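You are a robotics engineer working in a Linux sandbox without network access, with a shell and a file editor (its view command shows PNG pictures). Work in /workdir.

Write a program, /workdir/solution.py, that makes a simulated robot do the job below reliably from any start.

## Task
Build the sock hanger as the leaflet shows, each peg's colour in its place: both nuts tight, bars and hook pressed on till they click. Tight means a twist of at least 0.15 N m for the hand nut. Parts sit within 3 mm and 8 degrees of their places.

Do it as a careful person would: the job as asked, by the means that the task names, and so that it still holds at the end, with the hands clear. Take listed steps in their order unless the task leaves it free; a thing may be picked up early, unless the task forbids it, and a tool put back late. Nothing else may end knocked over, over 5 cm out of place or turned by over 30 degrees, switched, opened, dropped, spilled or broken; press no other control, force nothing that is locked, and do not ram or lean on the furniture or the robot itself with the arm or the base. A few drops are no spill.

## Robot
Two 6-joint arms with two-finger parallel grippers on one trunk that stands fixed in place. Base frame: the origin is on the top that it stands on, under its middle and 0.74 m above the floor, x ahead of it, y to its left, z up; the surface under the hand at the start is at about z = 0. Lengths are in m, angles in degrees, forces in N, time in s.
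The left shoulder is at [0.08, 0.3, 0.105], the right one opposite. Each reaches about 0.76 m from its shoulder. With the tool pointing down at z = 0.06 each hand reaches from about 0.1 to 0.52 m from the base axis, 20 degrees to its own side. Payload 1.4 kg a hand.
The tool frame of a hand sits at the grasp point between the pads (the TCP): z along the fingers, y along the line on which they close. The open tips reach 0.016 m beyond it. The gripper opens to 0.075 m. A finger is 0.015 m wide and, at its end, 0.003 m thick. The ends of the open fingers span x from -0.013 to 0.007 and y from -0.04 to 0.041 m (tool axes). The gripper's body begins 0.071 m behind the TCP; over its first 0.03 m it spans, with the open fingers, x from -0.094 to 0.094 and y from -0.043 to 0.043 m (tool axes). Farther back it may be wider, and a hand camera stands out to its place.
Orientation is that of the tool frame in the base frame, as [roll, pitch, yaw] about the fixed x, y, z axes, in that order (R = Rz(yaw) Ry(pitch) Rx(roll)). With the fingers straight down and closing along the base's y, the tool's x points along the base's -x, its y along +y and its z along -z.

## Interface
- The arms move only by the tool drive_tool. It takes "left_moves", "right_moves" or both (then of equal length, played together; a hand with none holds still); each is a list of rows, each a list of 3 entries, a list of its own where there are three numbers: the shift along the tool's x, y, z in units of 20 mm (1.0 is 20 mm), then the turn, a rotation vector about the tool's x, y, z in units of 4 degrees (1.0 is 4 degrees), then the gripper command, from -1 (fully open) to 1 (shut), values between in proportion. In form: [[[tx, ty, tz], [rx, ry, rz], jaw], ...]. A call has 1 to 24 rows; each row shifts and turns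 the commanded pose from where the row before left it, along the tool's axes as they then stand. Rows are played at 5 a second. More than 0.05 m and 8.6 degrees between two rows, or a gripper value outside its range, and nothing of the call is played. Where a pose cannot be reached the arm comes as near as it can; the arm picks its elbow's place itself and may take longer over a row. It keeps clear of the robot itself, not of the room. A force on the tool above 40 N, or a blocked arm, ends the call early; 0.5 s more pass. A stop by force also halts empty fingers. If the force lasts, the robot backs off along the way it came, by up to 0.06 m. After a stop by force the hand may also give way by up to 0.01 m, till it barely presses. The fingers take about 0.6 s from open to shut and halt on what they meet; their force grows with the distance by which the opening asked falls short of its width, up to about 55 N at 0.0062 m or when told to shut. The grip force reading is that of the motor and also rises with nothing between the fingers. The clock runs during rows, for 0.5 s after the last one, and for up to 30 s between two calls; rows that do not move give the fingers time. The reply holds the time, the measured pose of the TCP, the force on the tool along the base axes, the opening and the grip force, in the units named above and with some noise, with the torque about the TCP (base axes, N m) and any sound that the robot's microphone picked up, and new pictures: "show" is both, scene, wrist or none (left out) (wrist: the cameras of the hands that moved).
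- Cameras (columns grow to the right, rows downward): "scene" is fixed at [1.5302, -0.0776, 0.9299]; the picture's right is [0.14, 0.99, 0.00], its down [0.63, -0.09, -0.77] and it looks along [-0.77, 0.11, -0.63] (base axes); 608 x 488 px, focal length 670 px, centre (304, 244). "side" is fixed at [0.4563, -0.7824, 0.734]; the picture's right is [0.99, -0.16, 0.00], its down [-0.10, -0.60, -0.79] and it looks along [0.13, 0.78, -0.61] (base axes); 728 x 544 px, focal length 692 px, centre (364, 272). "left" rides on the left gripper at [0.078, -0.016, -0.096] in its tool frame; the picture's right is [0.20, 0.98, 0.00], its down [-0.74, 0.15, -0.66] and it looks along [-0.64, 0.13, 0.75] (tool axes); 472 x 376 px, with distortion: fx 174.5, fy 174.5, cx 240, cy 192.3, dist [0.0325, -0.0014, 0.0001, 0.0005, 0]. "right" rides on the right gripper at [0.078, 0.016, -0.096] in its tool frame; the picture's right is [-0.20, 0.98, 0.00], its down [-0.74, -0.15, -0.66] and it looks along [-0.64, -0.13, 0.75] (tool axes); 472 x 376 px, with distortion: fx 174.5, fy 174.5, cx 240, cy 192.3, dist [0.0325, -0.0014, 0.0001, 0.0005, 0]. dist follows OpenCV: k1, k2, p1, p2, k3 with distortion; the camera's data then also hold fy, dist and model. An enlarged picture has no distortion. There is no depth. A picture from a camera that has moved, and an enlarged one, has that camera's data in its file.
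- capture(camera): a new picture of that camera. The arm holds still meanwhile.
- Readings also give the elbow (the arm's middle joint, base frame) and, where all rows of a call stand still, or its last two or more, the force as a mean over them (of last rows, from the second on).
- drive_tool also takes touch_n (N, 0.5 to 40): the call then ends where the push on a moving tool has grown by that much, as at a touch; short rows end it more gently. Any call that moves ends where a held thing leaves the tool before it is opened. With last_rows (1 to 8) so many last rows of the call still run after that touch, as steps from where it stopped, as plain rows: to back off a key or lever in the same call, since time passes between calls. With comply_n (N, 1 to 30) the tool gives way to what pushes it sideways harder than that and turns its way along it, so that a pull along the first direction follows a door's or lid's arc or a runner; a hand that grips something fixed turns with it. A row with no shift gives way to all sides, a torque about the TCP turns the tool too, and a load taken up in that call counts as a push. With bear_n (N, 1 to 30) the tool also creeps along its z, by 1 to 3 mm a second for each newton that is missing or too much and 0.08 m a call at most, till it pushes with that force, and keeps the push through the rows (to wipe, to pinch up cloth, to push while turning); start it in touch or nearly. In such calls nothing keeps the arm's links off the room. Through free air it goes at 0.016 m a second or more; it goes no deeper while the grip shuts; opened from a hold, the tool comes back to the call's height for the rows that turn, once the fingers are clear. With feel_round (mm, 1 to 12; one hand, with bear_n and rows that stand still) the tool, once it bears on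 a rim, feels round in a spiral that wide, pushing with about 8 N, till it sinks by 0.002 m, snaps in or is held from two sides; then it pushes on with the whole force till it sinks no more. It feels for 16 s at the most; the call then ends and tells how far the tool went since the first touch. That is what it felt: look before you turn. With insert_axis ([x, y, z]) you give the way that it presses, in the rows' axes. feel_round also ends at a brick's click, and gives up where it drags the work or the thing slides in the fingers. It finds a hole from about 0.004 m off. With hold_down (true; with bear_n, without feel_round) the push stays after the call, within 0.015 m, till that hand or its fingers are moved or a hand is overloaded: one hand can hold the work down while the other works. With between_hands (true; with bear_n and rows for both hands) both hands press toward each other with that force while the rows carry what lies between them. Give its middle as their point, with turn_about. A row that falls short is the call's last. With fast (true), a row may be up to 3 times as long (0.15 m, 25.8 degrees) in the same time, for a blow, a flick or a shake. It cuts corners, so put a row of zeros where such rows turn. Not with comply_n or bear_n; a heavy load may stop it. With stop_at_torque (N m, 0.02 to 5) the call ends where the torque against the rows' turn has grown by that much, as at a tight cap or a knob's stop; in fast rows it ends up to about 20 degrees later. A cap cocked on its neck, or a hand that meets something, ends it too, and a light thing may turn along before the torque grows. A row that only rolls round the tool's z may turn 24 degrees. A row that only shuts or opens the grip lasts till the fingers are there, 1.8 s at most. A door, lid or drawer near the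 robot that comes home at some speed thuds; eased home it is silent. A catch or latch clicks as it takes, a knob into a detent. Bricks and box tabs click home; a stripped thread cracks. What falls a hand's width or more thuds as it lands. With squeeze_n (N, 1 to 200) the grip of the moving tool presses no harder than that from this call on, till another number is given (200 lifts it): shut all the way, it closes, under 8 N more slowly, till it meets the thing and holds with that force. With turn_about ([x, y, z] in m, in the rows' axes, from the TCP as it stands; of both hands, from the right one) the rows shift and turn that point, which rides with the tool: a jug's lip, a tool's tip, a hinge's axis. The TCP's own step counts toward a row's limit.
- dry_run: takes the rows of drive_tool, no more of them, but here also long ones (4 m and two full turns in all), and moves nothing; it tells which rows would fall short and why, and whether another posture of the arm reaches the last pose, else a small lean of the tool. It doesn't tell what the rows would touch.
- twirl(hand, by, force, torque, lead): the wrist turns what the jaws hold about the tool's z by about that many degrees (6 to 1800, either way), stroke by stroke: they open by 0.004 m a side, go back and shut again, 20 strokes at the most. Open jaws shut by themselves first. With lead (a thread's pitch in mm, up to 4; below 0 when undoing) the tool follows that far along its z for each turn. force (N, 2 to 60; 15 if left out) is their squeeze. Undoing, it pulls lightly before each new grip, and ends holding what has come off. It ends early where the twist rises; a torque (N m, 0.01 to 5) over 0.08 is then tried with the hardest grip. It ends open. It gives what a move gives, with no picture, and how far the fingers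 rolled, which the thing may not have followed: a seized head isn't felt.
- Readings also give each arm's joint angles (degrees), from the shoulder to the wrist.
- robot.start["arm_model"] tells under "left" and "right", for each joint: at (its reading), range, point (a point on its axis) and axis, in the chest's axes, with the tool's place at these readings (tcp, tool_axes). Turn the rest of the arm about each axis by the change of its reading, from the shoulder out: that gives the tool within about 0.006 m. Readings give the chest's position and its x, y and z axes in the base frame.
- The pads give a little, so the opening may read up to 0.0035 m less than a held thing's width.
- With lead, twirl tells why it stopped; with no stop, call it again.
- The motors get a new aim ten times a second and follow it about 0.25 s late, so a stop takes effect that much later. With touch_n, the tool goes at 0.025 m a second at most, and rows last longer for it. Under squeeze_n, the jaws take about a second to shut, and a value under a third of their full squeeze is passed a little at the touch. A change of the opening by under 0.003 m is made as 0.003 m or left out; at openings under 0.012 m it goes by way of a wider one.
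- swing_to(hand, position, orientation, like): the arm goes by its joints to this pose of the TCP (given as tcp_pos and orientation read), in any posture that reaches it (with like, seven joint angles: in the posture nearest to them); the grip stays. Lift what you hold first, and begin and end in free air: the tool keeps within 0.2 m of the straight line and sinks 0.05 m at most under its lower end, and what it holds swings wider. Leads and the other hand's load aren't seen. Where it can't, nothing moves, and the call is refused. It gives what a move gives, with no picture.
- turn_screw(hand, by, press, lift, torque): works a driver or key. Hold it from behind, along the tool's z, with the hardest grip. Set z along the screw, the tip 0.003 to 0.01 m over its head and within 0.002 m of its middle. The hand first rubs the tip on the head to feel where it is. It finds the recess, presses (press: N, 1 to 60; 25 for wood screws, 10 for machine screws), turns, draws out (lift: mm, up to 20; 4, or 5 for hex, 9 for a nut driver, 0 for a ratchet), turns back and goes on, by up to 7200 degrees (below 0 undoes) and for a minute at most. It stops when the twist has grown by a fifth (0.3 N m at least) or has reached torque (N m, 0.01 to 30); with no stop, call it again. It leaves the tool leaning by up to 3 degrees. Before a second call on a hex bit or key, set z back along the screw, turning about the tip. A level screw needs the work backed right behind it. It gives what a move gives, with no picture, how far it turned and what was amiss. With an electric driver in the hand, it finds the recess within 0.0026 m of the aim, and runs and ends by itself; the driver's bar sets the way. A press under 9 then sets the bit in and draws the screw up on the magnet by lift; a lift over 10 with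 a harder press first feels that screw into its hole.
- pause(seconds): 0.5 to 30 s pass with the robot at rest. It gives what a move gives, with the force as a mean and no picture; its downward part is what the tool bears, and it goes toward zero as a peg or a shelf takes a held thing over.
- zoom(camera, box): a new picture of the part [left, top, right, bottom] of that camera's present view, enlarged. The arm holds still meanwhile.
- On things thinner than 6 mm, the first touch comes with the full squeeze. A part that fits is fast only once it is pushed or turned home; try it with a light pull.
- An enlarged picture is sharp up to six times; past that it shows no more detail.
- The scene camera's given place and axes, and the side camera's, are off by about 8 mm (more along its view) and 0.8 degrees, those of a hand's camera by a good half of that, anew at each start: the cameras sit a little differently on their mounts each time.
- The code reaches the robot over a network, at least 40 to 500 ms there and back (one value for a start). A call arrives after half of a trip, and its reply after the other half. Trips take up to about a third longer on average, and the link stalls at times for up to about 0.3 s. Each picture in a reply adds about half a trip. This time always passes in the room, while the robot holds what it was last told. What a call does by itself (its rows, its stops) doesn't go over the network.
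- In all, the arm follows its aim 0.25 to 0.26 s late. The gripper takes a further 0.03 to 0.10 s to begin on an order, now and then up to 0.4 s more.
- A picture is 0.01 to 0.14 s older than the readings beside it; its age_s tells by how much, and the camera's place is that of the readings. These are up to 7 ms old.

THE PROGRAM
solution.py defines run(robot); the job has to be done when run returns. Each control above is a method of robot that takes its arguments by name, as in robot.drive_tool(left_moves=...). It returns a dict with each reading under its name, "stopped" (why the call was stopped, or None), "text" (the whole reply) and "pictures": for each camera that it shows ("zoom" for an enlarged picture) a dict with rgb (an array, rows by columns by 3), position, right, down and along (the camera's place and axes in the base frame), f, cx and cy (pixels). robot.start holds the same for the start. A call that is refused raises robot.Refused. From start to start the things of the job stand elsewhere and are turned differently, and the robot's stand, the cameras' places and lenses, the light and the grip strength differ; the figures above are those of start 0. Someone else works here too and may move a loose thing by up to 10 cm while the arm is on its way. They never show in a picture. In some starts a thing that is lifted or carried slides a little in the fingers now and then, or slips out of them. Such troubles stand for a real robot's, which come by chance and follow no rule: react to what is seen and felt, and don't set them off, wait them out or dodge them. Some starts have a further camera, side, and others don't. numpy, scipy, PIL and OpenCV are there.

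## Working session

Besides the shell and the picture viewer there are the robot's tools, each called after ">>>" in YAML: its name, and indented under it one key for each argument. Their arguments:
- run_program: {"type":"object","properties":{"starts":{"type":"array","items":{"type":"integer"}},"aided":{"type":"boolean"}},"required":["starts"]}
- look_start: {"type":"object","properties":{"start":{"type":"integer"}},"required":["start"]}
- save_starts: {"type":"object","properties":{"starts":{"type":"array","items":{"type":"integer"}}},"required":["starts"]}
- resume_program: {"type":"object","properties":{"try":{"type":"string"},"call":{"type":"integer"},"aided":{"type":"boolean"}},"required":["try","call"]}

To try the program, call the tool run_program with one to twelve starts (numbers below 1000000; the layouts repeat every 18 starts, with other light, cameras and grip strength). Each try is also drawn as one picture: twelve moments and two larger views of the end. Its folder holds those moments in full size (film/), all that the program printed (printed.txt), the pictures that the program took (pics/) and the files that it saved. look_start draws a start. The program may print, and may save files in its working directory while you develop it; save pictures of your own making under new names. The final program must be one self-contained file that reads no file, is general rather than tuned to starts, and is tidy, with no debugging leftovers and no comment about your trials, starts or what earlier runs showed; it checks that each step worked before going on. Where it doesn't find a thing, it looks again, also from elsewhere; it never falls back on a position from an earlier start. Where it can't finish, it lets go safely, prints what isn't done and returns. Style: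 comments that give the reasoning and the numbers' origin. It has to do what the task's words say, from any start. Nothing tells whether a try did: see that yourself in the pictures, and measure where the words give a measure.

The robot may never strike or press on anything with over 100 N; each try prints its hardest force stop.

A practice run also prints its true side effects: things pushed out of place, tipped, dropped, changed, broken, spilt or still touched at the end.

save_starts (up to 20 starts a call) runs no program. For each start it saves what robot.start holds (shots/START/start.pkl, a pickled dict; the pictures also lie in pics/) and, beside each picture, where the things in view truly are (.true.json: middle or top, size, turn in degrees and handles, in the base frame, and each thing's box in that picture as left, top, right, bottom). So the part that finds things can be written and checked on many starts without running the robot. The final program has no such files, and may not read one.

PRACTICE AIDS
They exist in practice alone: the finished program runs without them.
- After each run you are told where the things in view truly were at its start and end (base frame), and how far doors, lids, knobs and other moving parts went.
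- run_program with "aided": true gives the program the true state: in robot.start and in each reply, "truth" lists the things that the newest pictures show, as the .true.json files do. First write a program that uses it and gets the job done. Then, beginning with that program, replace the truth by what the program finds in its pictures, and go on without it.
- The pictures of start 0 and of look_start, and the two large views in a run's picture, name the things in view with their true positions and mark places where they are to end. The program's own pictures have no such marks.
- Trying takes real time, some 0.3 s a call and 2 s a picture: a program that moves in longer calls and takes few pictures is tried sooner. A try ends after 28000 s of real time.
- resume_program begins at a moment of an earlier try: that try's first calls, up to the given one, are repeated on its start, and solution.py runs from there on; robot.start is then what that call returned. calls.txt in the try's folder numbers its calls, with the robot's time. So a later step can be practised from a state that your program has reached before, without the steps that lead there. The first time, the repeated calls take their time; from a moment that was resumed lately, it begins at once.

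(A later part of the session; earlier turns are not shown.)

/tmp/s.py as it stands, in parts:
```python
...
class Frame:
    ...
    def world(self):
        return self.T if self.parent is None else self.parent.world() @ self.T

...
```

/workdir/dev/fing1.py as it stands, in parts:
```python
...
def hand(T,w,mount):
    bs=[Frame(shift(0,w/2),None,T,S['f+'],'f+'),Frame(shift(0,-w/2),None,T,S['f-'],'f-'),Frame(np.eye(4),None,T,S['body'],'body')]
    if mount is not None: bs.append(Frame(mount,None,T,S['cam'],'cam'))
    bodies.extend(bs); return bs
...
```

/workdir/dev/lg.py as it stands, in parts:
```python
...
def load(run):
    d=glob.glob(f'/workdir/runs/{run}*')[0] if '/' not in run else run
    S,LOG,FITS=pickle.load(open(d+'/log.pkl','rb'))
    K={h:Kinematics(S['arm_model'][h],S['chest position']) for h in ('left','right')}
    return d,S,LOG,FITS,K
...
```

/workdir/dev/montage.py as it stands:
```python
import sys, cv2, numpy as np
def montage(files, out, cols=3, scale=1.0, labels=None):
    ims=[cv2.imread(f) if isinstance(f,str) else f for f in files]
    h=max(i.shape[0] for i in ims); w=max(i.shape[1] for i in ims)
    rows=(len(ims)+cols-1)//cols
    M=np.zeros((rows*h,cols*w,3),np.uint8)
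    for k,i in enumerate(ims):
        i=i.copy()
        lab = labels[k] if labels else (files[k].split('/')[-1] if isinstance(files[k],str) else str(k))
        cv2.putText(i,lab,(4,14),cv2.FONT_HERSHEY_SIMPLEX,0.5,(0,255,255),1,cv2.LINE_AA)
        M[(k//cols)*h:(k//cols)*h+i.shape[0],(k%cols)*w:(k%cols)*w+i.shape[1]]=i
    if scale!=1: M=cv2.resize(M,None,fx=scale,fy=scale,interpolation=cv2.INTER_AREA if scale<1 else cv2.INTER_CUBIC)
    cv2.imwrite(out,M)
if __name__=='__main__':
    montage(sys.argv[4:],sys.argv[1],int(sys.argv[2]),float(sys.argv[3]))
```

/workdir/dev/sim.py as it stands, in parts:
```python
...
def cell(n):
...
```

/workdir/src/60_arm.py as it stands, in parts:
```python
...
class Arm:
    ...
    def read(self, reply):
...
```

>>> run_program:
  starts: [1,4,6,8,9,10,11,12,13,15,16,17]

```text
start 1: the program ran to its end; ended at 32 s after 28 calls; force stops 0; side effects: grey towel is still touched; picture: runs/036_start1/film.png
truly, at the start (base frame, m): hanging peg middle [0.387, 0.187, 0.055], turned 135.0 degrees; hanging peg middle [0.29, 0.089, 0.055], turned 135.0 degrees; hanging peg middle [0.324, 0.185, 0.055], turned 135.0 degrees; hanging peg middle [0.42, 0.219, 0.055], turned 135.0 degrees; hanging peg middle [0.322, 0.122, 0.055], turned 135.0 degrees; hanging peg middle [0.356, 0.218, 0.055], turned 135.0 degrees; hanging peg middle [0.259, 0.12, 0.055], turned 135.0 degrees; hanging peg middle [0.355, 0.154, 0.055], turned 135.0 degrees; hanging peg middle [0.389, 0.25, 0.055], turned 135.0 degrees; hanging peg middle [0.291, 0.153, 0.055], turned 135.0 degrees; hanger post middle [0.318, 0.269, 0.038], turned -135.0 degrees; cross bar middle [0.761, -0.252, 0.027], turned 135.0 degrees; cross bar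 middle [0.732, -0.223, 0.027], turned 135.0 degrees; cross bar middle [0.703, -0.194, 0.027], turned 135.0 degrees; cross bar middle [0.674, -0.165, 0.027], turned 135.0 degrees; hand nut middle [0.608, 0.042, 0.019], turned 135.0 degrees
truly, at the end (base frame, m): hanging peg middle [0.387, 0.187, 0.055], turned 135.0 degrees; hanging peg middle [0.29, 0.089, 0.055], turned 135.0 degrees; hanging peg middle [0.324, 0.185, 0.055], turned 135.0 degrees; hanging peg middle [0.42, 0.219, 0.055], turned 135.0 degrees; hanging peg middle [0.322, 0.122, 0.055], turned 135.0 degrees; hanging peg middle [0.356, 0.218, 0.055], turned 135.0 degrees; hanging peg middle [0.259, 0.12, 0.055], turned 135.0 degrees; hanging peg middle [0.355, 0.154, 0.055], turned 135.0 degrees; hanging peg middle [0.389, 0.25, 0.055], turned 135.0 degrees; hanging peg middle [0.291, 0.153, 0.055], turned 135.0 degrees; hanger post middle [0.318, 0.269, 0.038], turned -135.0 degrees; cross bar middle [0.761, -0.252, 0.027], turned 135.0 degrees; cross bar middle [0.732, -0.223, 0.027], turned 135.0 degrees; cross bar middle [0.703, -0.194, 0.027], turned 135.0 degrees; cross bar middle [0.674, -0.165, 0.027], turned 135.0 degrees; hand nut middle [0.608, 0.042, 0.019], turned 135.0 degrees
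[25 27s] fit 8 0.92/1163 left:2.9,1.0 cpu0.3
[25 27s] 3.44 (45, -20, array([-105.,   77.,  166.]))
[28 31s] fit 9 0.92/591 left:5.3,0.7 cpu0.1

start 4: the program ran to its end; ended at 29 s after 28 calls; force stops 0; side effects: none; picture: runs/036_start4/film.png
truly, at the start (base frame, m): hanging peg middle [0.387, 0.187, 0.055], turned 135.0 degrees; hanging peg middle [0.29, 0.089, 0.055], turned 135.0 degrees; hanging peg middle [0.324, 0.185, 0.055], turned 135.0 degrees; hanging peg middle [0.42, 0.219, 0.055], turned 135.0 degrees; hanging peg middle [0.322, 0.122, 0.055], turned 135.0 degrees; hanging peg middle [0.356, 0.218, 0.055], turned 135.0 degrees; hanging peg middle [0.259, 0.12, 0.055], turned 135.0 degrees; hanging peg middle [0.355, 0.154, 0.055], turned 135.0 degrees; hanging peg middle [0.389, 0.25, 0.055], turned 135.0 degrees; hanging peg middle [0.291, 0.153, 0.055], turned 135.0 degrees; hanger post middle [0.318, 0.269, 0.038], turned -135.0 degrees; cross bar middle [0.761, -0.252, 0.027], turned 135.0 degrees; cross bar middle [0.732, -0.223, 0.027], turned 135.0 degrees; cross bar middle [0.703, -0.194, 0.027], turned 135.0 degrees; cross bar middle [0.674, -0.165, 0.027], turned 135.0 degrees; hand nut middle [0.608, 0.042, 0.019], turned 135.0 degrees
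truly, at the end (base frame, m): hanging peg middle [0.387, 0.187, 0.055], turned 135.0 degrees; hanging peg middle [0.29, 0.089, 0.055], turned 135.0 degrees; hanging peg middle [0.324, 0.185, 0.055], turned 135.0 degrees; hanging peg middle [0.42, 0.219, 0.055], turned 135.0 degrees; hanging peg middle [0.322, 0.122, 0.055], turned 135.0 degrees; hanging peg middle [0.356, 0.218, 0.055], turned 135.0 degrees; hanging peg middle [0.259, 0.12, 0.055], turned 135.0 degrees; hanging peg middle [0.355, 0.154, 0.055], turned 135.0 degrees; hanging peg middle [0.389, 0.25, 0.055], turned 135.0 degrees; hanging peg middle [0.291, 0.153, 0.055], turned 135.0 degrees; hanger post middle [0.318, 0.269, 0.038], turned -135.0 degrees; cross bar middle [0.761, -0.252, 0.027], turned 135.0 degrees; cross bar middle [0.732, -0.223, 0.027], turned 135.0 degrees; cross bar middle [0.703, -0.194, 0.027], turned 135.0 degrees; cross bar middle [0.674, -0.165, 0.027], turned 135.0 degrees; hand nut middle [0.608, 0.042, 0.019], turned 135.0 degrees
[25 25s] fit 8 0.83/1147 left:2.6,2.6 cpu0.4
[25 25s] 3.44 (45, -20, array([-107.,   72.,  168.]))
[28 28s] fit 9 0.81/600 left:5.7,1.0 cpu0.2

start 6: the program ran to its end; ended at 30 s after 28 calls; force stops 0; side effects: none; picture: runs/036_start6/film.png
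truly, at the start (base frame, m): hanging peg middle [0.387, 0.187, 0.055], turned 135.0 degrees; hanging peg middle [0.29, 0.089, 0.055], turned 135.0 degrees; hanging peg middle [0.324, 0.185, 0.055], turned 135.0 degrees; hanging peg middle [0.42, 0.219, 0.055], turned 135.0 degrees; hanging peg middle [0.322, 0.122, 0.055], turned 135.0 degrees; hanging peg middle [0.356, 0.218, 0.055], turned 135.0 degrees; hanging peg middle [0.259, 0.12, 0.055], turned 135.0 degrees; hanging peg middle [0.355, 0.154, 0.055], turned 135.0 degrees; hanging peg middle [0.389, 0.25, 0.055], turned 135.0 degrees; hanging peg middle [0.291, 0.153, 0.055], turned 135.0 degrees; hanger post middle [0.318, 0.269, 0.038], turned -135.0 degrees; cross bar middle [0.761, -0.252, 0.027], turned 135.0 degrees; cross bar middle [0.732, -0.223, 0.027], turned 135.0 degrees; cross bar middle [0.703, -0.194, 0.027], turned 135.0 degrees; cross bar middle [0.674, -0.165, 0.027], turned 135.0 degrees; hand nut middle [0.608, 0.042, 0.019], turned 135.0 degrees
truly, at the end (base frame, m): hanging peg middle [0.387, 0.187, 0.055], turned 135.0 degrees; hanging peg middle [0.29, 0.089, 0.055], turned 135.0 degrees; hanging peg middle [0.324, 0.185, 0.055], turned 135.0 degrees; hanging peg middle [0.42, 0.219, 0.055], turned 135.0 degrees; hanging peg middle [0.322, 0.122, 0.055], turned 135.0 degrees; hanging peg middle [0.356, 0.218, 0.055], turned 135.0 degrees; hanging peg middle [0.259, 0.12, 0.055], turned 135.0 degrees; hanging peg middle [0.355, 0.154, 0.055], turned 135.0 degrees; hanging peg middle [0.389, 0.25, 0.055], turned 135.0 degrees; hanging peg middle [0.291, 0.153, 0.055], turned 135.0 degrees; hanger post middle [0.318, 0.269, 0.038], turned -135.0 degrees; cross bar middle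 [0.761, -0.252, 0.027], turned 135.0 degrees; cross bar middle [0.732, -0.223, 0.027], turned 135.0 degrees; cross bar middle [0.703, -0.194, 0.027], turned 135.0 degrees; cross bar middle [0.674, -0.165, 0.027], turned 135.0 degrees; hand nut middle [0.608, 0.042, 0.019], turned 135.0 degrees
[25 25s] fit 8 0.90/1218 left:8.2,4.0 cpu0.4
[25 25s] 3.44 (45, -20, array([-93.,  66., 169.]))
[28 29s] fit 9 0.82/607 left:2.7,1.1 cpu0.2

start 8: the program ran to its end; ended at 31 s after 28 calls; force stops 0; side effects: none; picture: runs/036_start8/film.png
truly, at the start (base frame, m): hanging peg middle [0.387, 0.187, 0.055], turned 135.0 degrees; hanging peg middle [0.29, 0.089, 0.055], turned 135.0 degrees; hanging peg middle [0.324, 0.185, 0.055], turned 135.0 degrees; hanging peg middle [0.42, 0.219, 0.055], turned 135.0 degrees; hanging peg middle [0.322, 0.122, 0.055], turned 135.0 degrees; hanging peg middle [0.356, 0.218, 0.055], turned 135.0 degrees; hanging peg middle [0.259, 0.12, 0.055], turned 135.0 degrees; hanging peg middle [0.355, 0.154, 0.055], turned 135.0 degrees; hanging peg middle [0.389, 0.25, 0.055], turned 135.0 degrees; hanging peg middle [0.291, 0.153, 0.055], turned 135.0 degrees; hanger post middle [0.318, 0.269, 0.038], turned -135.0 degrees; cross bar middle [0.761, -0.252, 0.027], turned 135.0 degrees; cross bar middle [0.732, -0.223, 0.027], turned 135.0 degrees; cross bar middle [0.703, -0.194, 0.027], turned 135.0 degrees; cross bar middle [0.674, -0.165, 0.027], turned 135.0 degrees; hand nut middle [0.608, 0.042, 0.019], turned 135.0 degrees
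truly, at the end (base frame, m): hanging peg middle [0.387, 0.187, 0.055], turned 135.0 degrees; hanging peg middle [0.29, 0.089, 0.055], turned 135.0 degrees; hanging peg middle [0.324, 0.185, 0.055], turned 135.0 degrees; hanging peg middle [0.42, 0.219, 0.055], turned 135.0 degrees; hanging peg middle [0.322, 0.122, 0.055], turned 135.0 degrees; hanging peg middle [0.356, 0.218, 0.055], turned 135.0 degrees; hanging peg middle [0.259, 0.12, 0.055], turned 135.0 degrees; hanging peg middle [0.355, 0.154, 0.055], turned 135.0 degrees; hanging peg middle [0.389, 0.25, 0.055], turned 135.0 degrees; hanging peg middle [0.291, 0.153, 0.055], turned 135.0 degrees; hanger post middle [0.318, 0.269, 0.038], turned -135.0 degrees; cross bar middle [0.761, -0.252, 0.027], turned 135.0 degrees; cross bar middle [0.732, -0.223, 0.027], turned 135.0 degrees; cross bar middle [0.703, -0.194, 0.027], turned 135.0 degrees; cross bar middle [0.674, -0.165, 0.027], turned 135.0 degrees; hand nut middle [0.608, 0.042, 0.019], turned 135.0 degrees
[25 26s] fit 8 0.91/1126 left:2.5,1.7 cpu0.4
[25 26s] 3.44 (45, -20, array([-95.,  67., 165.]))
[28 30s] fit 9 0.90/585 left:7.1,0.9 cpu0.1

start 9: the program ran to its end; ended at 41 s after 28 calls; force stops 0; side effects: none; picture: runs/036_start9/film.png
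truly, at the start (base frame, m): hanging peg middle [0.388, 0.187, 0.055], turned 135.0 degrees; hanging peg middle [0.29, 0.089, 0.055], turned 135.0 degrees; hanging peg middle [0.324, 0.186, 0.055], turned 135.0 degrees; hanging peg middle [0.42, 0.219, 0.055], turned 135.0 degrees; hanging peg middle [0.323, 0.122, 0.055], turned 135.0 degrees; hanging peg middle [0.357, 0.218, 0.055], turned 135.0 degrees; hanging peg middle [0.259, 0.121, 0.055], turned 135.0 degrees; hanging peg middle [0.355, 0.154, 0.055], turned 135.0 degrees; hanging peg middle [0.389, 0.251, 0.055], turned 135.0 degrees; hanging peg middle [0.292, 0.153, 0.055], turned 135.0 degrees; hanger post middle [0.319, 0.269, 0.038], turned -135.0 degrees; cross bar middle [0.761, -0.252, 0.027], turned 135.0 degrees; cross bar middle [0.732, -0.223, 0.027], turned 135.0 degrees; cross bar middle [0.703, -0.194, 0.027], turned 135.0 degrees; cross bar middle [0.674, -0.165, 0.027], turned 135.0 degrees; hand nut middle [0.608, 0.043, 0.019], turned 135.0 degrees
truly, at the end (base frame, m): hanging peg middle [0.388, 0.187, 0.055], turned 135.0 degrees; hanging peg middle [0.29, 0.089, 0.055], turned 135.0 degrees; hanging peg middle [0.324, 0.186, 0.055], turned 135.0 degrees; hanging peg middle [0.42, 0.219, 0.055], turned 135.0 degrees; hanging peg middle [0.323, 0.122, 0.055], turned 135.0 degrees; hanging peg middle [0.357, 0.218, 0.055], turned 135.0 degrees; hanging peg middle [0.259, 0.121, 0.055], turned 135.0 degrees; hanging peg middle [0.355, 0.154, 0.055], turned 135.0 degrees; hanging peg middle [0.389, 0.251, 0.055], turned 135.0 degrees; hanging peg middle [0.292, 0.153, 0.055], turned 135.0 degrees; hanger post middle [0.319, 0.269, 0.038], turned -135.0 degrees; cross bar middle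 [0.761, -0.252, 0.027], turned 135.0 degrees; cross bar middle [0.732, -0.223, 0.027], turned 135.0 degrees; cross bar middle [0.703, -0.194, 0.027], turned 135.0 degrees; cross bar middle [0.674, -0.165, 0.027], turned 135.0 degrees; hand nut middle [0.608, 0.043, 0.019], turned 135.0 degrees
[25 34s] fit 8 0.91/1153 left:2.5,1.2 cpu0.4
[25 34s] 3.44 (45, -20, array([-95.,  71., 164.]))
[28 39s] fit 9 0.88/587 left:6.4,0.8 cpu0.1

start 10: the program ran to its end; ended at 26 s after 28 calls; force stops 0; side effects: none; picture: runs/036_start10/film.png
truly, at the start (base frame, m): hanging peg middle [0.387, 0.187, 0.055], turned 135.0 degrees; hanging peg middle [0.29, 0.089, 0.055], turned 135.0 degrees; hanging peg middle [0.324, 0.185, 0.055], turned 135.0 degrees; hanging peg middle [0.42, 0.219, 0.055], turned 135.0 degrees; hanging peg middle [0.323, 0.121, 0.055], turned 135.0 degrees; hanging peg middle [0.356, 0.218, 0.055], turned 135.0 degrees; hanging peg middle [0.259, 0.12, 0.055], turned 135.0 degrees; hanging peg middle [0.355, 0.154, 0.055], turned 135.0 degrees; hanging peg middle [0.389, 0.25, 0.055], turned 135.0 degrees; hanging peg middle [0.292, 0.152, 0.055], turned 135.0 degrees; hanger post middle [0.318, 0.269, 0.038], turned -135.0 degrees; cross bar middle [0.761, -0.252, 0.027], turned 135.0 degrees; cross bar middle [0.732, -0.223, 0.027], turned 135.0 degrees; cross bar middle [0.703, -0.194, 0.027], turned 135.0 degrees; cross bar middle [0.674, -0.165, 0.027], turned 135.0 degrees; hand nut middle [0.608, 0.042, 0.019], turned 135.0 degrees
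truly, at the end (base frame, m): hanging peg middle [0.387, 0.187, 0.055], turned 135.0 degrees; hanging peg middle [0.29, 0.089, 0.055], turned 135.0 degrees; hanging peg middle [0.324, 0.185, 0.055], turned 135.0 degrees; hanging peg middle [0.42, 0.219, 0.055], turned 135.0 degrees; hanging peg middle [0.323, 0.121, 0.055], turned 135.0 degrees; hanging peg middle [0.356, 0.218, 0.055], turned 135.0 degrees; hanging peg middle [0.259, 0.12, 0.055], turned 135.0 degrees; hanging peg middle [0.355, 0.154, 0.055], turned 135.0 degrees; hanging peg middle [0.389, 0.25, 0.055], turned 135.0 degrees; hanging peg middle [0.292, 0.152, 0.055], turned 135.0 degrees; hanger post middle [0.318, 0.269, 0.038], turned -135.0 degrees; cross bar middle [0.761, -0.252, 0.027], turned 135.0 degrees; cross bar middle [0.732, -0.223, 0.027], turned 135.0 degrees; cross bar middle [0.703, -0.194, 0.027], turned 135.0 degrees; cross bar middle [0.674, -0.165, 0.027], turned 135.0 degrees; hand nut middle [0.608, 0.042, 0.019], turned 135.0 degrees
[25 22s] fit 8 0.90/1126 left:3.4,3.6 cpu0.4
[25 22s] 3.44 (45, -20, array([-89.,  72., 164.]))
[28 25s] fit 9 0.86/579 left:9.0,0.6 cpu0.1

start 11: the program ran to its end; ended at 30 s after 28 calls; force stops 0; side effects: none; picture: runs/036_start11/film.png
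truly, at the start (base frame, m): hanging peg middle [0.388, 0.187, 0.055], turned 135.0 degrees; hanging peg middle [0.29, 0.089, 0.055], turned 135.0 degrees; hanging peg middle [0.324, 0.185, 0.055], turned 135.0 degrees; hanging peg middle [0.42, 0.219, 0.055], turned 135.0 degrees; hanging peg middle [0.322, 0.122, 0.055], turned 135.0 degrees; hanging peg middle [0.356, 0.218, 0.055], turned 135.0 degrees; hanging peg middle [0.259, 0.12, 0.055], turned 135.0 degrees; hanging peg middle [0.355, 0.154, 0.055], turned 135.0 degrees; hanging peg middle [0.389, 0.25, 0.055], turned 135.0 degrees; hanging peg middle [0.291, 0.153, 0.055], turned 135.0 degrees; hanger post middle [0.318, 0.269, 0.038], turned -135.0 degrees; cross bar middle [0.761, -0.252, 0.027], turned 135.0 degrees; cross bar middle [0.732, -0.223, 0.027], turned 135.0 degrees; cross bar middle [0.703, -0.194, 0.027], turned 135.0 degrees; cross bar middle [0.674, -0.165, 0.027], turned 135.0 degrees; hand nut middle [0.608, 0.042, 0.019], turned 135.0 degrees
truly, at the end (base frame, m): hanging peg middle [0.388, 0.187, 0.055], turned 135.0 degrees; hanging peg middle [0.29, 0.089, 0.055], turned 135.0 degrees; hanging peg middle [0.324, 0.185, 0.055], turned 135.0 degrees; hanging peg middle [0.42, 0.219, 0.055], turned 135.0 degrees; hanging peg middle [0.322, 0.122, 0.055], turned 135.0 degrees; hanging peg middle [0.356, 0.218, 0.055], turned 135.0 degrees; hanging peg middle [0.259, 0.12, 0.055], turned 135.0 degrees; hanging peg middle [0.355, 0.154, 0.055], turned 135.0 degrees; hanging peg middle [0.389, 0.25, 0.055], turned 135.0 degrees; hanging peg middle [0.291, 0.153, 0.055], turned 135.0 degrees; hanger post middle [0.318, 0.269, 0.038], turned -135.0 degrees; cross bar middle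 [0.761, -0.252, 0.027], turned 135.0 degrees; cross bar middle [0.732, -0.223, 0.027], turned 135.0 degrees; cross bar middle [0.703, -0.194, 0.027], turned 135.0 degrees; cross bar middle [0.674, -0.165, 0.027], turned 135.0 degrees; hand nut middle [0.608, 0.042, 0.019], turned 135.0 degrees
[25 25s] fit 8 0.92/1133 left:4.0,2.2 cpu0.4
[25 25s] 3.44 (45, -20, array([-102.,   69.,  165.]))
[28 29s] fit 9 0.92/582 left:6.9,0.6 cpu0.1

start 12: the program ran to its end; ended at 26 s after 28 calls; force stops 0; side effects: none; picture: runs/036_start12/film.png
truly, at the start (base frame, m): hanging peg middle [0.387, 0.187, 0.055], turned 135.0 degrees; hanging peg middle [0.29, 0.089, 0.055], turned 135.0 degrees; hanging peg middle [0.324, 0.185, 0.055], turned 135.0 degrees; hanging peg middle [0.42, 0.219, 0.055], turned 135.0 degrees; hanging peg middle [0.322, 0.122, 0.055], turned 135.0 degrees; hanging peg middle [0.356, 0.218, 0.055], turned 135.0 degrees; hanging peg middle [0.259, 0.12, 0.055], turned 135.0 degrees; hanging peg middle [0.355, 0.154, 0.055], turned 135.0 degrees; hanging peg middle [0.389, 0.25, 0.055], turned 135.0 degrees; hanging peg middle [0.291, 0.153, 0.055], turned 135.0 degrees; hanger post middle [0.318, 0.269, 0.038], turned -135.0 degrees; cross bar middle [0.761, -0.252, 0.027], turned 135.0 degrees; cross bar middle [0.732, -0.223, 0.027], turned 135.0 degrees; cross bar middle [0.703, -0.194, 0.027], turned 135.0 degrees; cross bar middle [0.674, -0.165, 0.027], turned 135.0 degrees; hand nut middle [0.608, 0.042, 0.019], turned 135.0 degrees
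truly, at the end (base frame, m): hanging peg middle [0.387, 0.187, 0.055], turned 135.0 degrees; hanging peg middle [0.29, 0.089, 0.055], turned 135.0 degrees; hanging peg middle [0.324, 0.185, 0.055], turned 135.0 degrees; hanging peg middle [0.42, 0.219, 0.055], turned 135.0 degrees; hanging peg middle [0.322, 0.122, 0.055], turned 135.0 degrees; hanging peg middle [0.356, 0.218, 0.055], turned 135.0 degrees; hanging peg middle [0.259, 0.12, 0.055], turned 135.0 degrees; hanging peg middle [0.355, 0.154, 0.055], turned 135.0 degrees; hanging peg middle [0.389, 0.25, 0.055], turned 135.0 degrees; hanging peg middle [0.291, 0.153, 0.055], turned 135.0 degrees; hanger post middle [0.318, 0.269, 0.038], turned -135.0 degrees; cross bar middle [0.761, -0.252, 0.027], turned 135.0 degrees; cross bar middle [0.732, -0.223, 0.027], turned 135.0 degrees; cross bar middle [0.703, -0.194, 0.027], turned 135.0 degrees; cross bar middle [0.674, -0.165, 0.027], turned 135.0 degrees; hand nut middle [0.608, 0.042, 0.019], turned 135.0 degrees
[25 22s] fit 8 0.89/1183 left:6.1,2.9 cpu0.4
[25 22s] 3.44 (45, -20, array([-96.,  71., 166.]))
[28 25s] fit 9 0.91/602 left:3.0,0.7 cpu0.2

start 13: the program ran to its end; ended at 31 s after 28 calls; force stops 0; side effects: none; picture: runs/036_start13/film.png
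truly, at the start (base frame, m): hanging peg middle [0.387, 0.187, 0.055], turned 135.0 degrees; hanging peg middle [0.29, 0.089, 0.055], turned 135.0 degrees; hanging peg middle [0.324, 0.185, 0.055], turned 135.0 degrees; hanging peg middle [0.42, 0.219, 0.055], turned 135.0 degrees; hanging peg middle [0.322, 0.122, 0.055], turned 135.0 degrees; hanging peg middle [0.356, 0.218, 0.055], turned 135.0 degrees; hanging peg middle [0.259, 0.12, 0.055], turned 135.0 degrees; hanging peg middle [0.355, 0.154, 0.055], turned 135.0 degrees; hanging peg middle [0.389, 0.25, 0.055], turned 135.0 degrees; hanging peg middle [0.291, 0.153, 0.055], turned 135.0 degrees; hanger post middle [0.318, 0.269, 0.038], turned -135.0 degrees; cross bar middle [0.761, -0.252, 0.027], turned 135.0 degrees; cross bar middle [0.732, -0.223, 0.027], turned 135.0 degrees; cross bar middle [0.703, -0.194, 0.027], turned 135.0 degrees; cross bar middle [0.674, -0.165, 0.027], turned 135.0 degrees; hand nut middle [0.608, 0.042, 0.019], turned 135.0 degrees
truly, at the end (base frame, m): hanging peg middle [0.387, 0.187, 0.055], turned 135.0 degrees; hanging peg middle [0.29, 0.089, 0.055], turned 135.0 degrees; hanging peg middle [0.324, 0.185, 0.055], turned 135.0 degrees; hanging peg middle [0.42, 0.219, 0.055], turned 135.0 degrees; hanging peg middle [0.322, 0.122, 0.055], turned 135.0 degrees; hanging peg middle [0.356, 0.218, 0.055], turned 135.0 degrees; hanging peg middle [0.259, 0.12, 0.055], turned 135.0 degrees; hanging peg middle [0.355, 0.154, 0.055], turned 135.0 degrees; hanging peg middle [0.389, 0.25, 0.055], turned 135.0 degrees; hanging peg middle [0.291, 0.153, 0.055], turned 135.0 degrees; hanger post middle [0.318, 0.269, 0.038], turned -135.0 degrees; cross bar middle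 [0.761, -0.252, 0.027], turned 135.0 degrees; cross bar middle [0.732, -0.223, 0.027], turned 135.0 degrees; cross bar middle [0.703, -0.194, 0.027], turned 135.0 degrees; cross bar middle [0.674, -0.165, 0.027], turned 135.0 degrees; hand nut middle [0.608, 0.042, 0.019], turned 135.0 degrees
[25 26s] fit 8 0.88/1168 left:6.7,3.9 cpu0.4
[25 26s] 3.44 (45, -20, array([-100.,   65.,  164.]))
[28 30s] fit 9 0.86/607 left:2.3,0.6 cpu0.2

start 15: the program ran to its end; ended at 28 s after 28 calls; force stops 0; side effects: none; picture: runs/036_start15/film.png
truly, at the start (base frame, m): hanging peg middle [0.387, 0.187, 0.055], turned 135.0 degrees; hanging peg middle [0.29, 0.089, 0.055], turned 135.0 degrees; hanging peg middle [0.324, 0.185, 0.055], turned 135.0 degrees; hanging peg middle [0.42, 0.219, 0.055], turned 135.0 degrees; hanging peg middle [0.322, 0.122, 0.055], turned 135.0 degrees; hanging peg middle [0.356, 0.218, 0.055], turned 135.0 degrees; hanging peg middle [0.259, 0.12, 0.055], turned 135.0 degrees; hanging peg middle [0.355, 0.154, 0.055], turned 135.0 degrees; hanging peg middle [0.389, 0.25, 0.055], turned 135.0 degrees; hanging peg middle [0.291, 0.153, 0.055], turned 135.0 degrees; hanger post middle [0.318, 0.269, 0.038], turned -135.0 degrees; cross bar middle [0.761, -0.252, 0.027], turned 135.0 degrees; cross bar middle [0.732, -0.223, 0.027], turned 135.0 degrees; cross bar middle [0.703, -0.194, 0.027], turned 135.0 degrees; cross bar middle [0.674, -0.165, 0.027], turned 135.0 degrees; hand nut middle [0.608, 0.042, 0.019], turned 135.0 degrees
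truly, at the end (base frame, m): hanging peg middle [0.387, 0.187, 0.055], turned 135.0 degrees; hanging peg middle [0.29, 0.089, 0.055], turned 135.0 degrees; hanging peg middle [0.324, 0.185, 0.055], turned 135.0 degrees; hanging peg middle [0.42, 0.219, 0.055], turned 135.0 degrees; hanging peg middle [0.322, 0.122, 0.055], turned 135.0 degrees; hanging peg middle [0.356, 0.218, 0.055], turned 135.0 degrees; hanging peg middle [0.259, 0.12, 0.055], turned 135.0 degrees; hanging peg middle [0.355, 0.154, 0.055], turned 135.0 degrees; hanging peg middle [0.389, 0.25, 0.055], turned 135.0 degrees; hanging peg middle [0.291, 0.153, 0.055], turned 135.0 degrees; hanger post middle [0.318, 0.269, 0.038], turned -135.0 degrees; cross bar middle [0.761, -0.252, 0.027], turned 135.0 degrees; cross bar middle [0.732, -0.223, 0.027], turned 135.0 degrees; cross bar middle [0.703, -0.194, 0.027], turned 135.0 degrees; cross bar middle [0.674, -0.165, 0.027], turned 135.0 degrees; hand nut middle [0.608, 0.042, 0.019], turned 135.0 degrees
[25 24s] fit 8 0.87/1149 left:2.6,2.0 cpu0.4
[25 24s] 3.44 (45, -20, array([-92.,  70., 167.]))
[28 27s] fit 9 0.86/590 left:4.8,0.4 cpu0.2

start 16: the program ran to its end; ended at 25 s after 28 calls; force stops 0; side effects: none; picture: runs/036_start16/film.png
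truly, at the start (base frame, m): hanging peg middle [0.387, 0.187, 0.055], turned 135.0 degrees; hanging peg middle [0.29, 0.089, 0.055], turned 135.0 degrees; hanging peg middle [0.324, 0.185, 0.055], turned 135.0 degrees; hanging peg middle [0.42, 0.219, 0.055], turned 135.0 degrees; hanging peg middle [0.322, 0.122, 0.055], turned 135.0 degrees; hanging peg middle [0.356, 0.218, 0.055], turned 135.0 degrees; hanging peg middle [0.259, 0.12, 0.055], turned 135.0 degrees; hanging peg middle [0.355, 0.154, 0.055], turned 135.0 degrees; hanging peg middle [0.389, 0.25, 0.055], turned 135.0 degrees; hanging peg middle [0.291, 0.153, 0.055], turned 135.0 degrees; hanger post middle [0.318, 0.269, 0.038], turned -135.0 degrees; cross bar middle [0.761, -0.252, 0.027], turned 135.0 degrees; cross bar middle [0.732, -0.223, 0.027], turned 135.0 degrees; cross bar middle [0.703, -0.194, 0.027], turned 135.0 degrees; cross bar middle [0.674, -0.165, 0.027], turned 135.0 degrees; hand nut middle [0.608, 0.042, 0.019], turned 135.0 degrees
truly, at the end (base frame, m): hanging peg middle [0.387, 0.187, 0.055], turned 135.0 degrees; hanging peg middle [0.29, 0.089, 0.055], turned 135.0 degrees; hanging peg middle [0.324, 0.185, 0.055], turned 135.0 degrees; hanging peg middle [0.42, 0.219, 0.055], turned 135.0 degrees; hanging peg middle [0.322, 0.122, 0.055], turned 135.0 degrees; hanging peg middle [0.356, 0.218, 0.055], turned 135.0 degrees; hanging peg middle [0.259, 0.12, 0.055], turned 135.0 degrees; hanging peg middle [0.355, 0.154, 0.055], turned 135.0 degrees; hanging peg middle [0.389, 0.25, 0.055], turned 135.0 degrees; hanging peg middle [0.291, 0.153, 0.055], turned 135.0 degrees; hanger post middle [0.318, 0.269, 0.038], turned -135.0 degrees; cross bar middle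 [0.761, -0.252, 0.027], turned 135.0 degrees; cross bar middle [0.732, -0.223, 0.027], turned 135.0 degrees; cross bar middle [0.703, -0.194, 0.027], turned 135.0 degrees; cross bar middle [0.674, -0.165, 0.027], turned 135.0 degrees; hand nut middle [0.608, 0.042, 0.019], turned 135.0 degrees
[25 21s] fit 8 0.90/1129 left:4.2,2.5 cpu0.4
[25 21s] 3.44 (45, -20, array([-101.,   75.,  164.]))
[28 25s] fit 9 0.84/573 left:8.4,0.4 cpu0.1

start 17: the program ran to its end; ended at 29 s after 28 calls; force stops 0; side effects: none; picture: runs/036_start17/film.png
truly, at the start (base frame, m): hanging peg middle [0.387, 0.187, 0.055], turned 135.0 degrees; hanging peg middle [0.29, 0.089, 0.055], turned 135.0 degrees; hanging peg middle [0.324, 0.185, 0.055], turned 135.0 degrees; hanging peg middle [0.42, 0.219, 0.055], turned 135.0 degrees; hanging peg middle [0.322, 0.122, 0.055], turned 135.0 degrees; hanging peg middle [0.356, 0.218, 0.055], turned 135.0 degrees; hanging peg middle [0.259, 0.12, 0.055], turned 135.0 degrees; hanging peg middle [0.355, 0.154, 0.055], turned 135.0 degrees; hanging peg middle [0.389, 0.25, 0.055], turned 135.0 degrees; hanging peg middle [0.291, 0.153, 0.055], turned 135.0 degrees; hanger post middle [0.318, 0.269, 0.038], turned -135.0 degrees; cross bar middle [0.761, -0.252, 0.027], turned 135.0 degrees; cross bar middle [0.732, -0.223, 0.027], turned 135.0 degrees; cross bar middle [0.703, -0.194, 0.027], turned 135.0 degrees; cross bar middle [0.674, -0.165, 0.027], turned 135.0 degrees; hand nut middle [0.608, 0.042, 0.019], turned 135.0 degrees
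truly, at the end (base frame, m): hanging peg middle [0.387, 0.187, 0.055], turned 135.0 degrees; hanging peg middle [0.29, 0.089, 0.055], turned 135.0 degrees; hanging peg middle [0.324, 0.185, 0.055], turned 135.0 degrees; hanging peg middle [0.42, 0.219, 0.055], turned 135.0 degrees; hanging peg middle [0.322, 0.122, 0.055], turned 135.0 degrees; hanging peg middle [0.356, 0.218, 0.055], turned 135.0 degrees; hanging peg middle [0.259, 0.12, 0.055], turned 135.0 degrees; hanging peg middle [0.355, 0.154, 0.055], turned 135.0 degrees; hanging peg middle [0.389, 0.25, 0.055], turned 135.0 degrees; hanging peg middle [0.291, 0.153, 0.055], turned 135.0 degrees; hanger post middle [0.318, 0.269, 0.038], turned -135.0 degrees; cross bar middle [0.761, -0.252, 0.027], turned 135.0 degrees; cross bar middle [0.732, -0.223, 0.027], turned 135.0 degrees; cross bar middle [0.703, -0.194, 0.027], turned 135.0 degrees; cross bar middle [0.674, -0.165, 0.027], turned 135.0 degrees; hand nut middle [0.608, 0.042, 0.019], turned 135.0 degrees
[25 25s] fit 8 0.91/1164 left:3.5,2.9 cpu0.4
[25 25s] 3.44 (45, -20, array([-90.,  69., 163.]))
[28 29s] fit 9 0.89/596 left:6.8,1.2 cpu0.2
```

View /workdir/runs/036_start1/film.png

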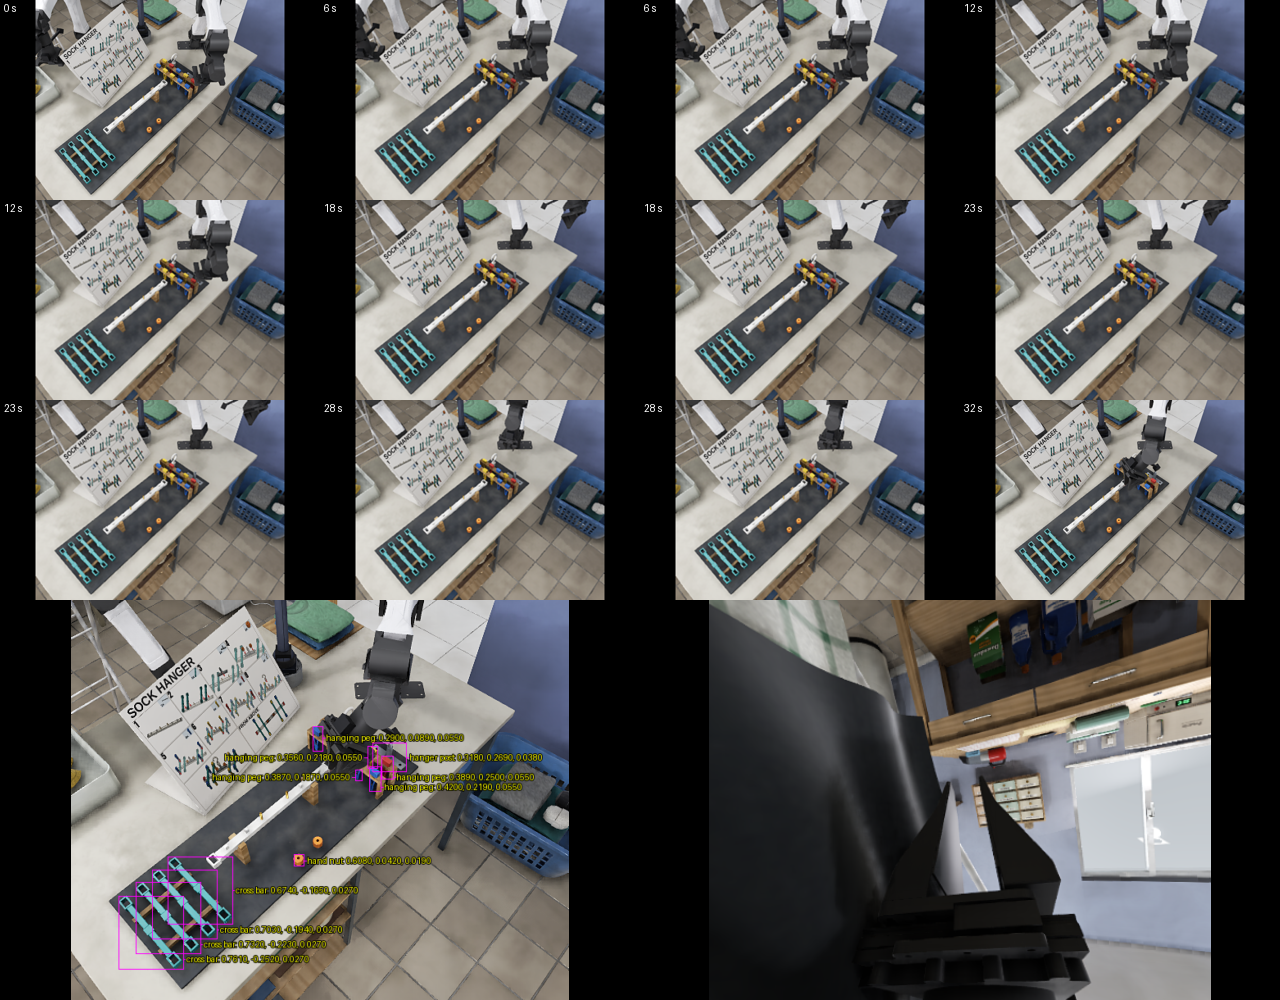

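```bash
cd /workdir && ls runs/036_start1/pics | head -12; python3 dev/montage.py view/m35.png 3 1.0 runs/036_start1/pics/000_right.png runs/036_start4/pics/000_right.png runs/036_start9/pics/000_right.png runs/036_start1/pics/00[4-6]_zoom.png 2>&1 | tail -1; cat > /tmp/a.py <<'E'
exec(open('/workdir/dev/sim.py').read())
c=cell(1); R=c.arms[1]
print(R.hand.T[:3,3],R.camera.frame.world()[:3,3])
for n in range(18):
    s=pickle.load(open(f'shots/{n}/start.pkl','rb')); print(n,s['right_tcp_pos'],s['left_tcp_pos'],np.round(s['pictures']['scene']['position'],2),np.round(s['pictures']['side']['position'],2))
E
python3 /tmp/a.py
```

```text
000_left.json
000_left.png
000_right.json
000_right.png
000_scene.json
000_scene.png
000_side.json
000_side.png
008_zoom.json
008_zoom.png
011_zoom.json
011_zoom.png
AttributeError: 'NoneType' object has no attribute 'shape'
[ 0.33 -0.69  0.31] [ 0.27 -0.58  0.31]
0 [0.2937, -0.3738, 0.1289] [0.3945, 0.2942, 0.1283] [ 1.53 -0.08  0.93] [ 0.46 -0.78  0.73]
1 [0.2943, -0.3735, 0.13] [0.3981, 0.2943, 0.1252] [1.08 0.08 0.94] [1.75 0.22 1.32]
2 [0.2939, -0.3748, 0.1255] [0.3988, 0.2949, 0.1206] [ 1.58 -0.09  0.88] [ 1.02 -0.63  0.7 ]
3 [0.2943, -0.375, 0.1288] [0.3949, 0.2951, 0.1287] [ 1.2  -0.28  0.71] [ 1.8  -0.49  1.12]
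4 [0.2936, -0.3748, 0.1274] [0.3982, 0.2949, 0.1264] [ 1.51 -0.02  0.96] [ 1.02 -0.54  0.76]
5 [0.2878, -0.3725, 0.1275] [0.399, 0.2948, 0.115] [ 1.11 -0.14  0.89] [ 0.38 -0.66  0.89]
6 [0.3802, -0.4084, 0.1261] [0.3924, 0.2945, 0.1218] [ 1.18 -0.11  0.81] [ 1.74 -0.19  1.29]
7 [0.2932, -0.3729, 0.1274] [0.3985, 0.295, 0.115] [ 1.25 -0.17  0.69] [ 1.88 -0.28  1.08]
8 [0.2945, -0.3776, 0.1265] [0.3995, 0.2948, 0.1224] [ 1.51 -0.38  0.89] [ 0.27 -0.67  0.84]
9 [0.2391, -0.4604, 0.1256] [0.3983, 0.2947, 0.1197] [ 1.44 -0.51  0.92] [ 2.13 -0.82  1.41]
10 [0.3734, -0.4054, 0.1326] [0.3985, 0.2952, 0.1132] [ 1.17 -0.12  0.8 ] [ 1.52 -0.18  1.49]
11 [0.302, -0.5293, 0.1236] [0.398, 0.2954, 0.1169] [ 1.09 -0.16  0.9 ] [ 1.91 -0.28  1.03]
12 [0.2922, -0.3752, 0.128] [0.3971, 0.2944, 0.1223] [ 1.27 -0.06  0.69] [ 1.88 -0.09  1.14]
13 [0.2933, -0.377, 0.1294] [0.3936, 0.2943, 0.1241] [ 1.23 -0.28  0.68] [ 1.84 -0.49  1.07]
14 [0.2939, -0.3736, 0.1255] [0.3992, 0.2948, 0.113] [ 1.26 -0.21  0.71] [-0.28  0.15  0.71]
15 [0.2937, -0.3782, 0.1273] [0.398, 0.295, 0.1258] [ 1.18 -0.16  0.81] [ 1.75 -0.26  1.28]
16 [0.2936, -0.378, 0.1272] [0.3991, 0.294, 0.1143] [ 1.2  -0.15  0.81] [ 0.39 -0.64  0.93]
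17 [0.301, -0.5302, 0.1233] [0.398, 0.2956, 0.1162] [ 1.16 -0.38  0.76] [ 1.82 -0.67  1.02]
```

```bash
cd /workdir && python3 dev/montage.py view/m35.png 3 0.85 shots/9/pics/000_side.png shots/17/pics/000_side.png shots/14/pics/000_side.png shots/13/pics/000_side.png shots/10/pics/000_side.png shots/11/pics/000_right.png || ls shots/9 shots/9/pics
```

```text
(no output)
```

View /workdir/view/m35.png

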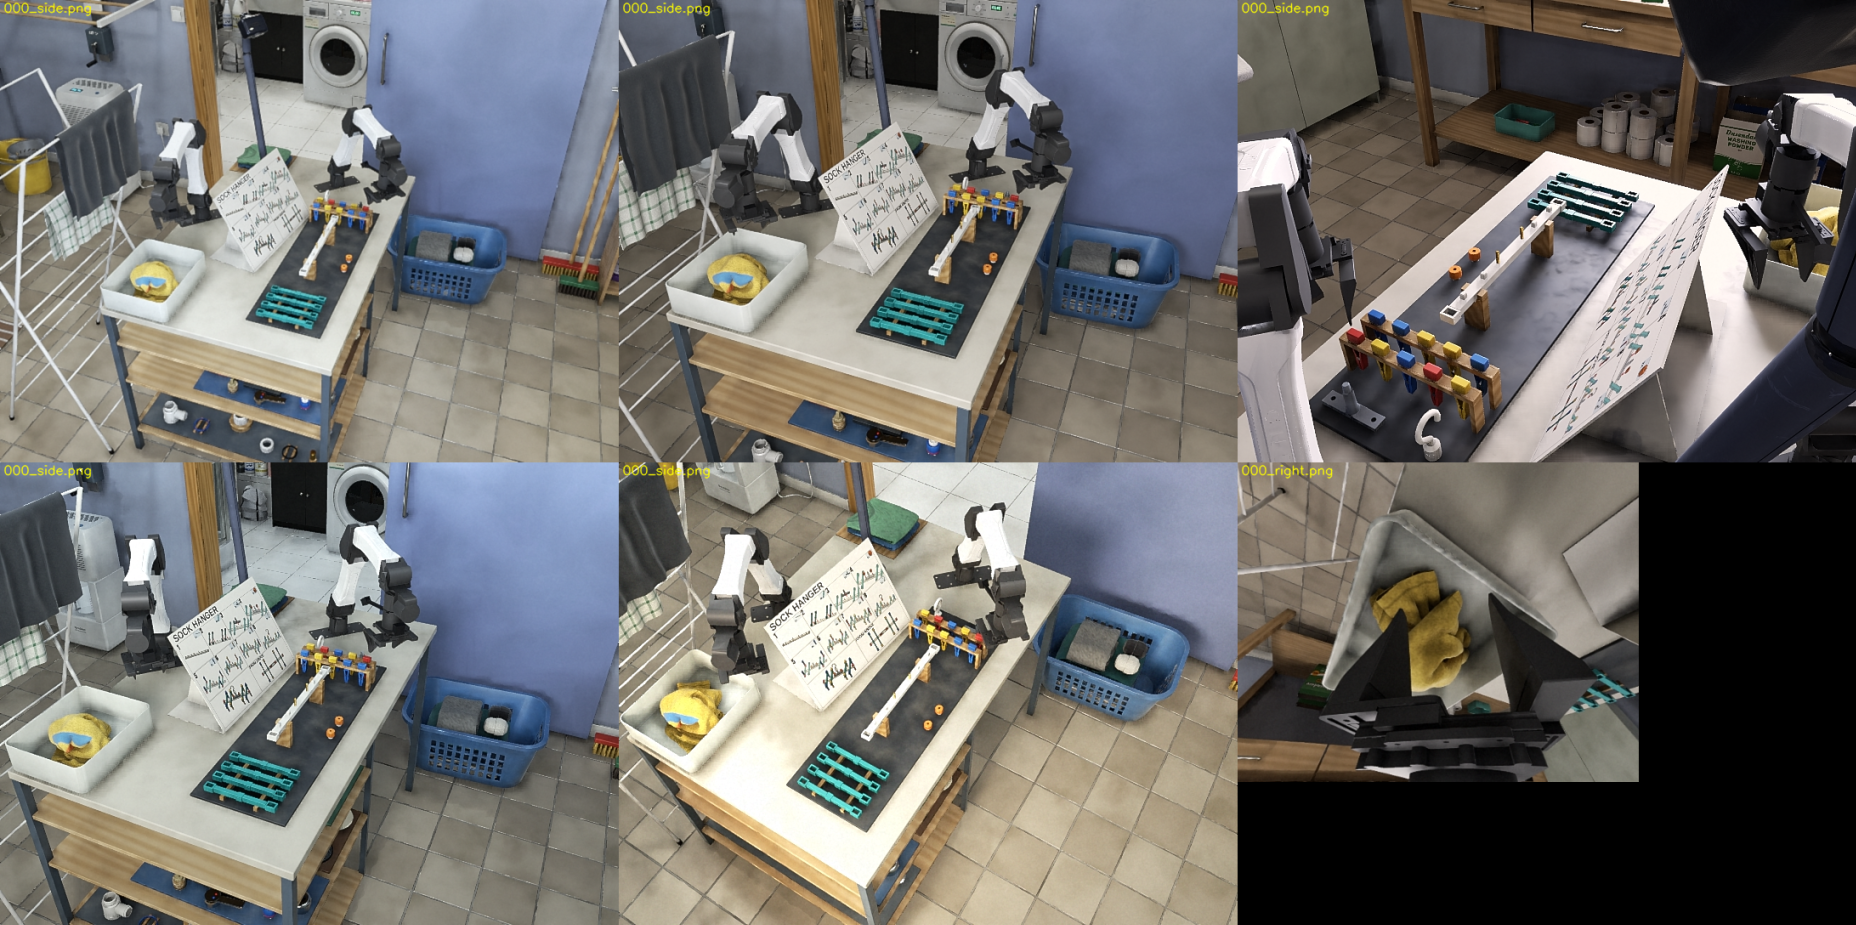

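```bash
cd /workdir
cat > /tmp/a.py <<'E'
exec(open('/workdir/dev/env.py').read())
for n in (10,):
    V,L=pickle.load(open(f'runs/036_start{n}/views.pkl','rb'))
    fs=[]
    for v in V:
        f=f"/tmp/{v['cam']}_{v['tag']}.png"; cv2.imwrite(f,v['pic']['rgb'][:,:,::-1]); fs.append(f)
print(' '.join(fs))
E
python3 dev/montage.py view/m36.png 4 0.75 $(python3 /tmp/a.py)
```

```text
(no output)
```

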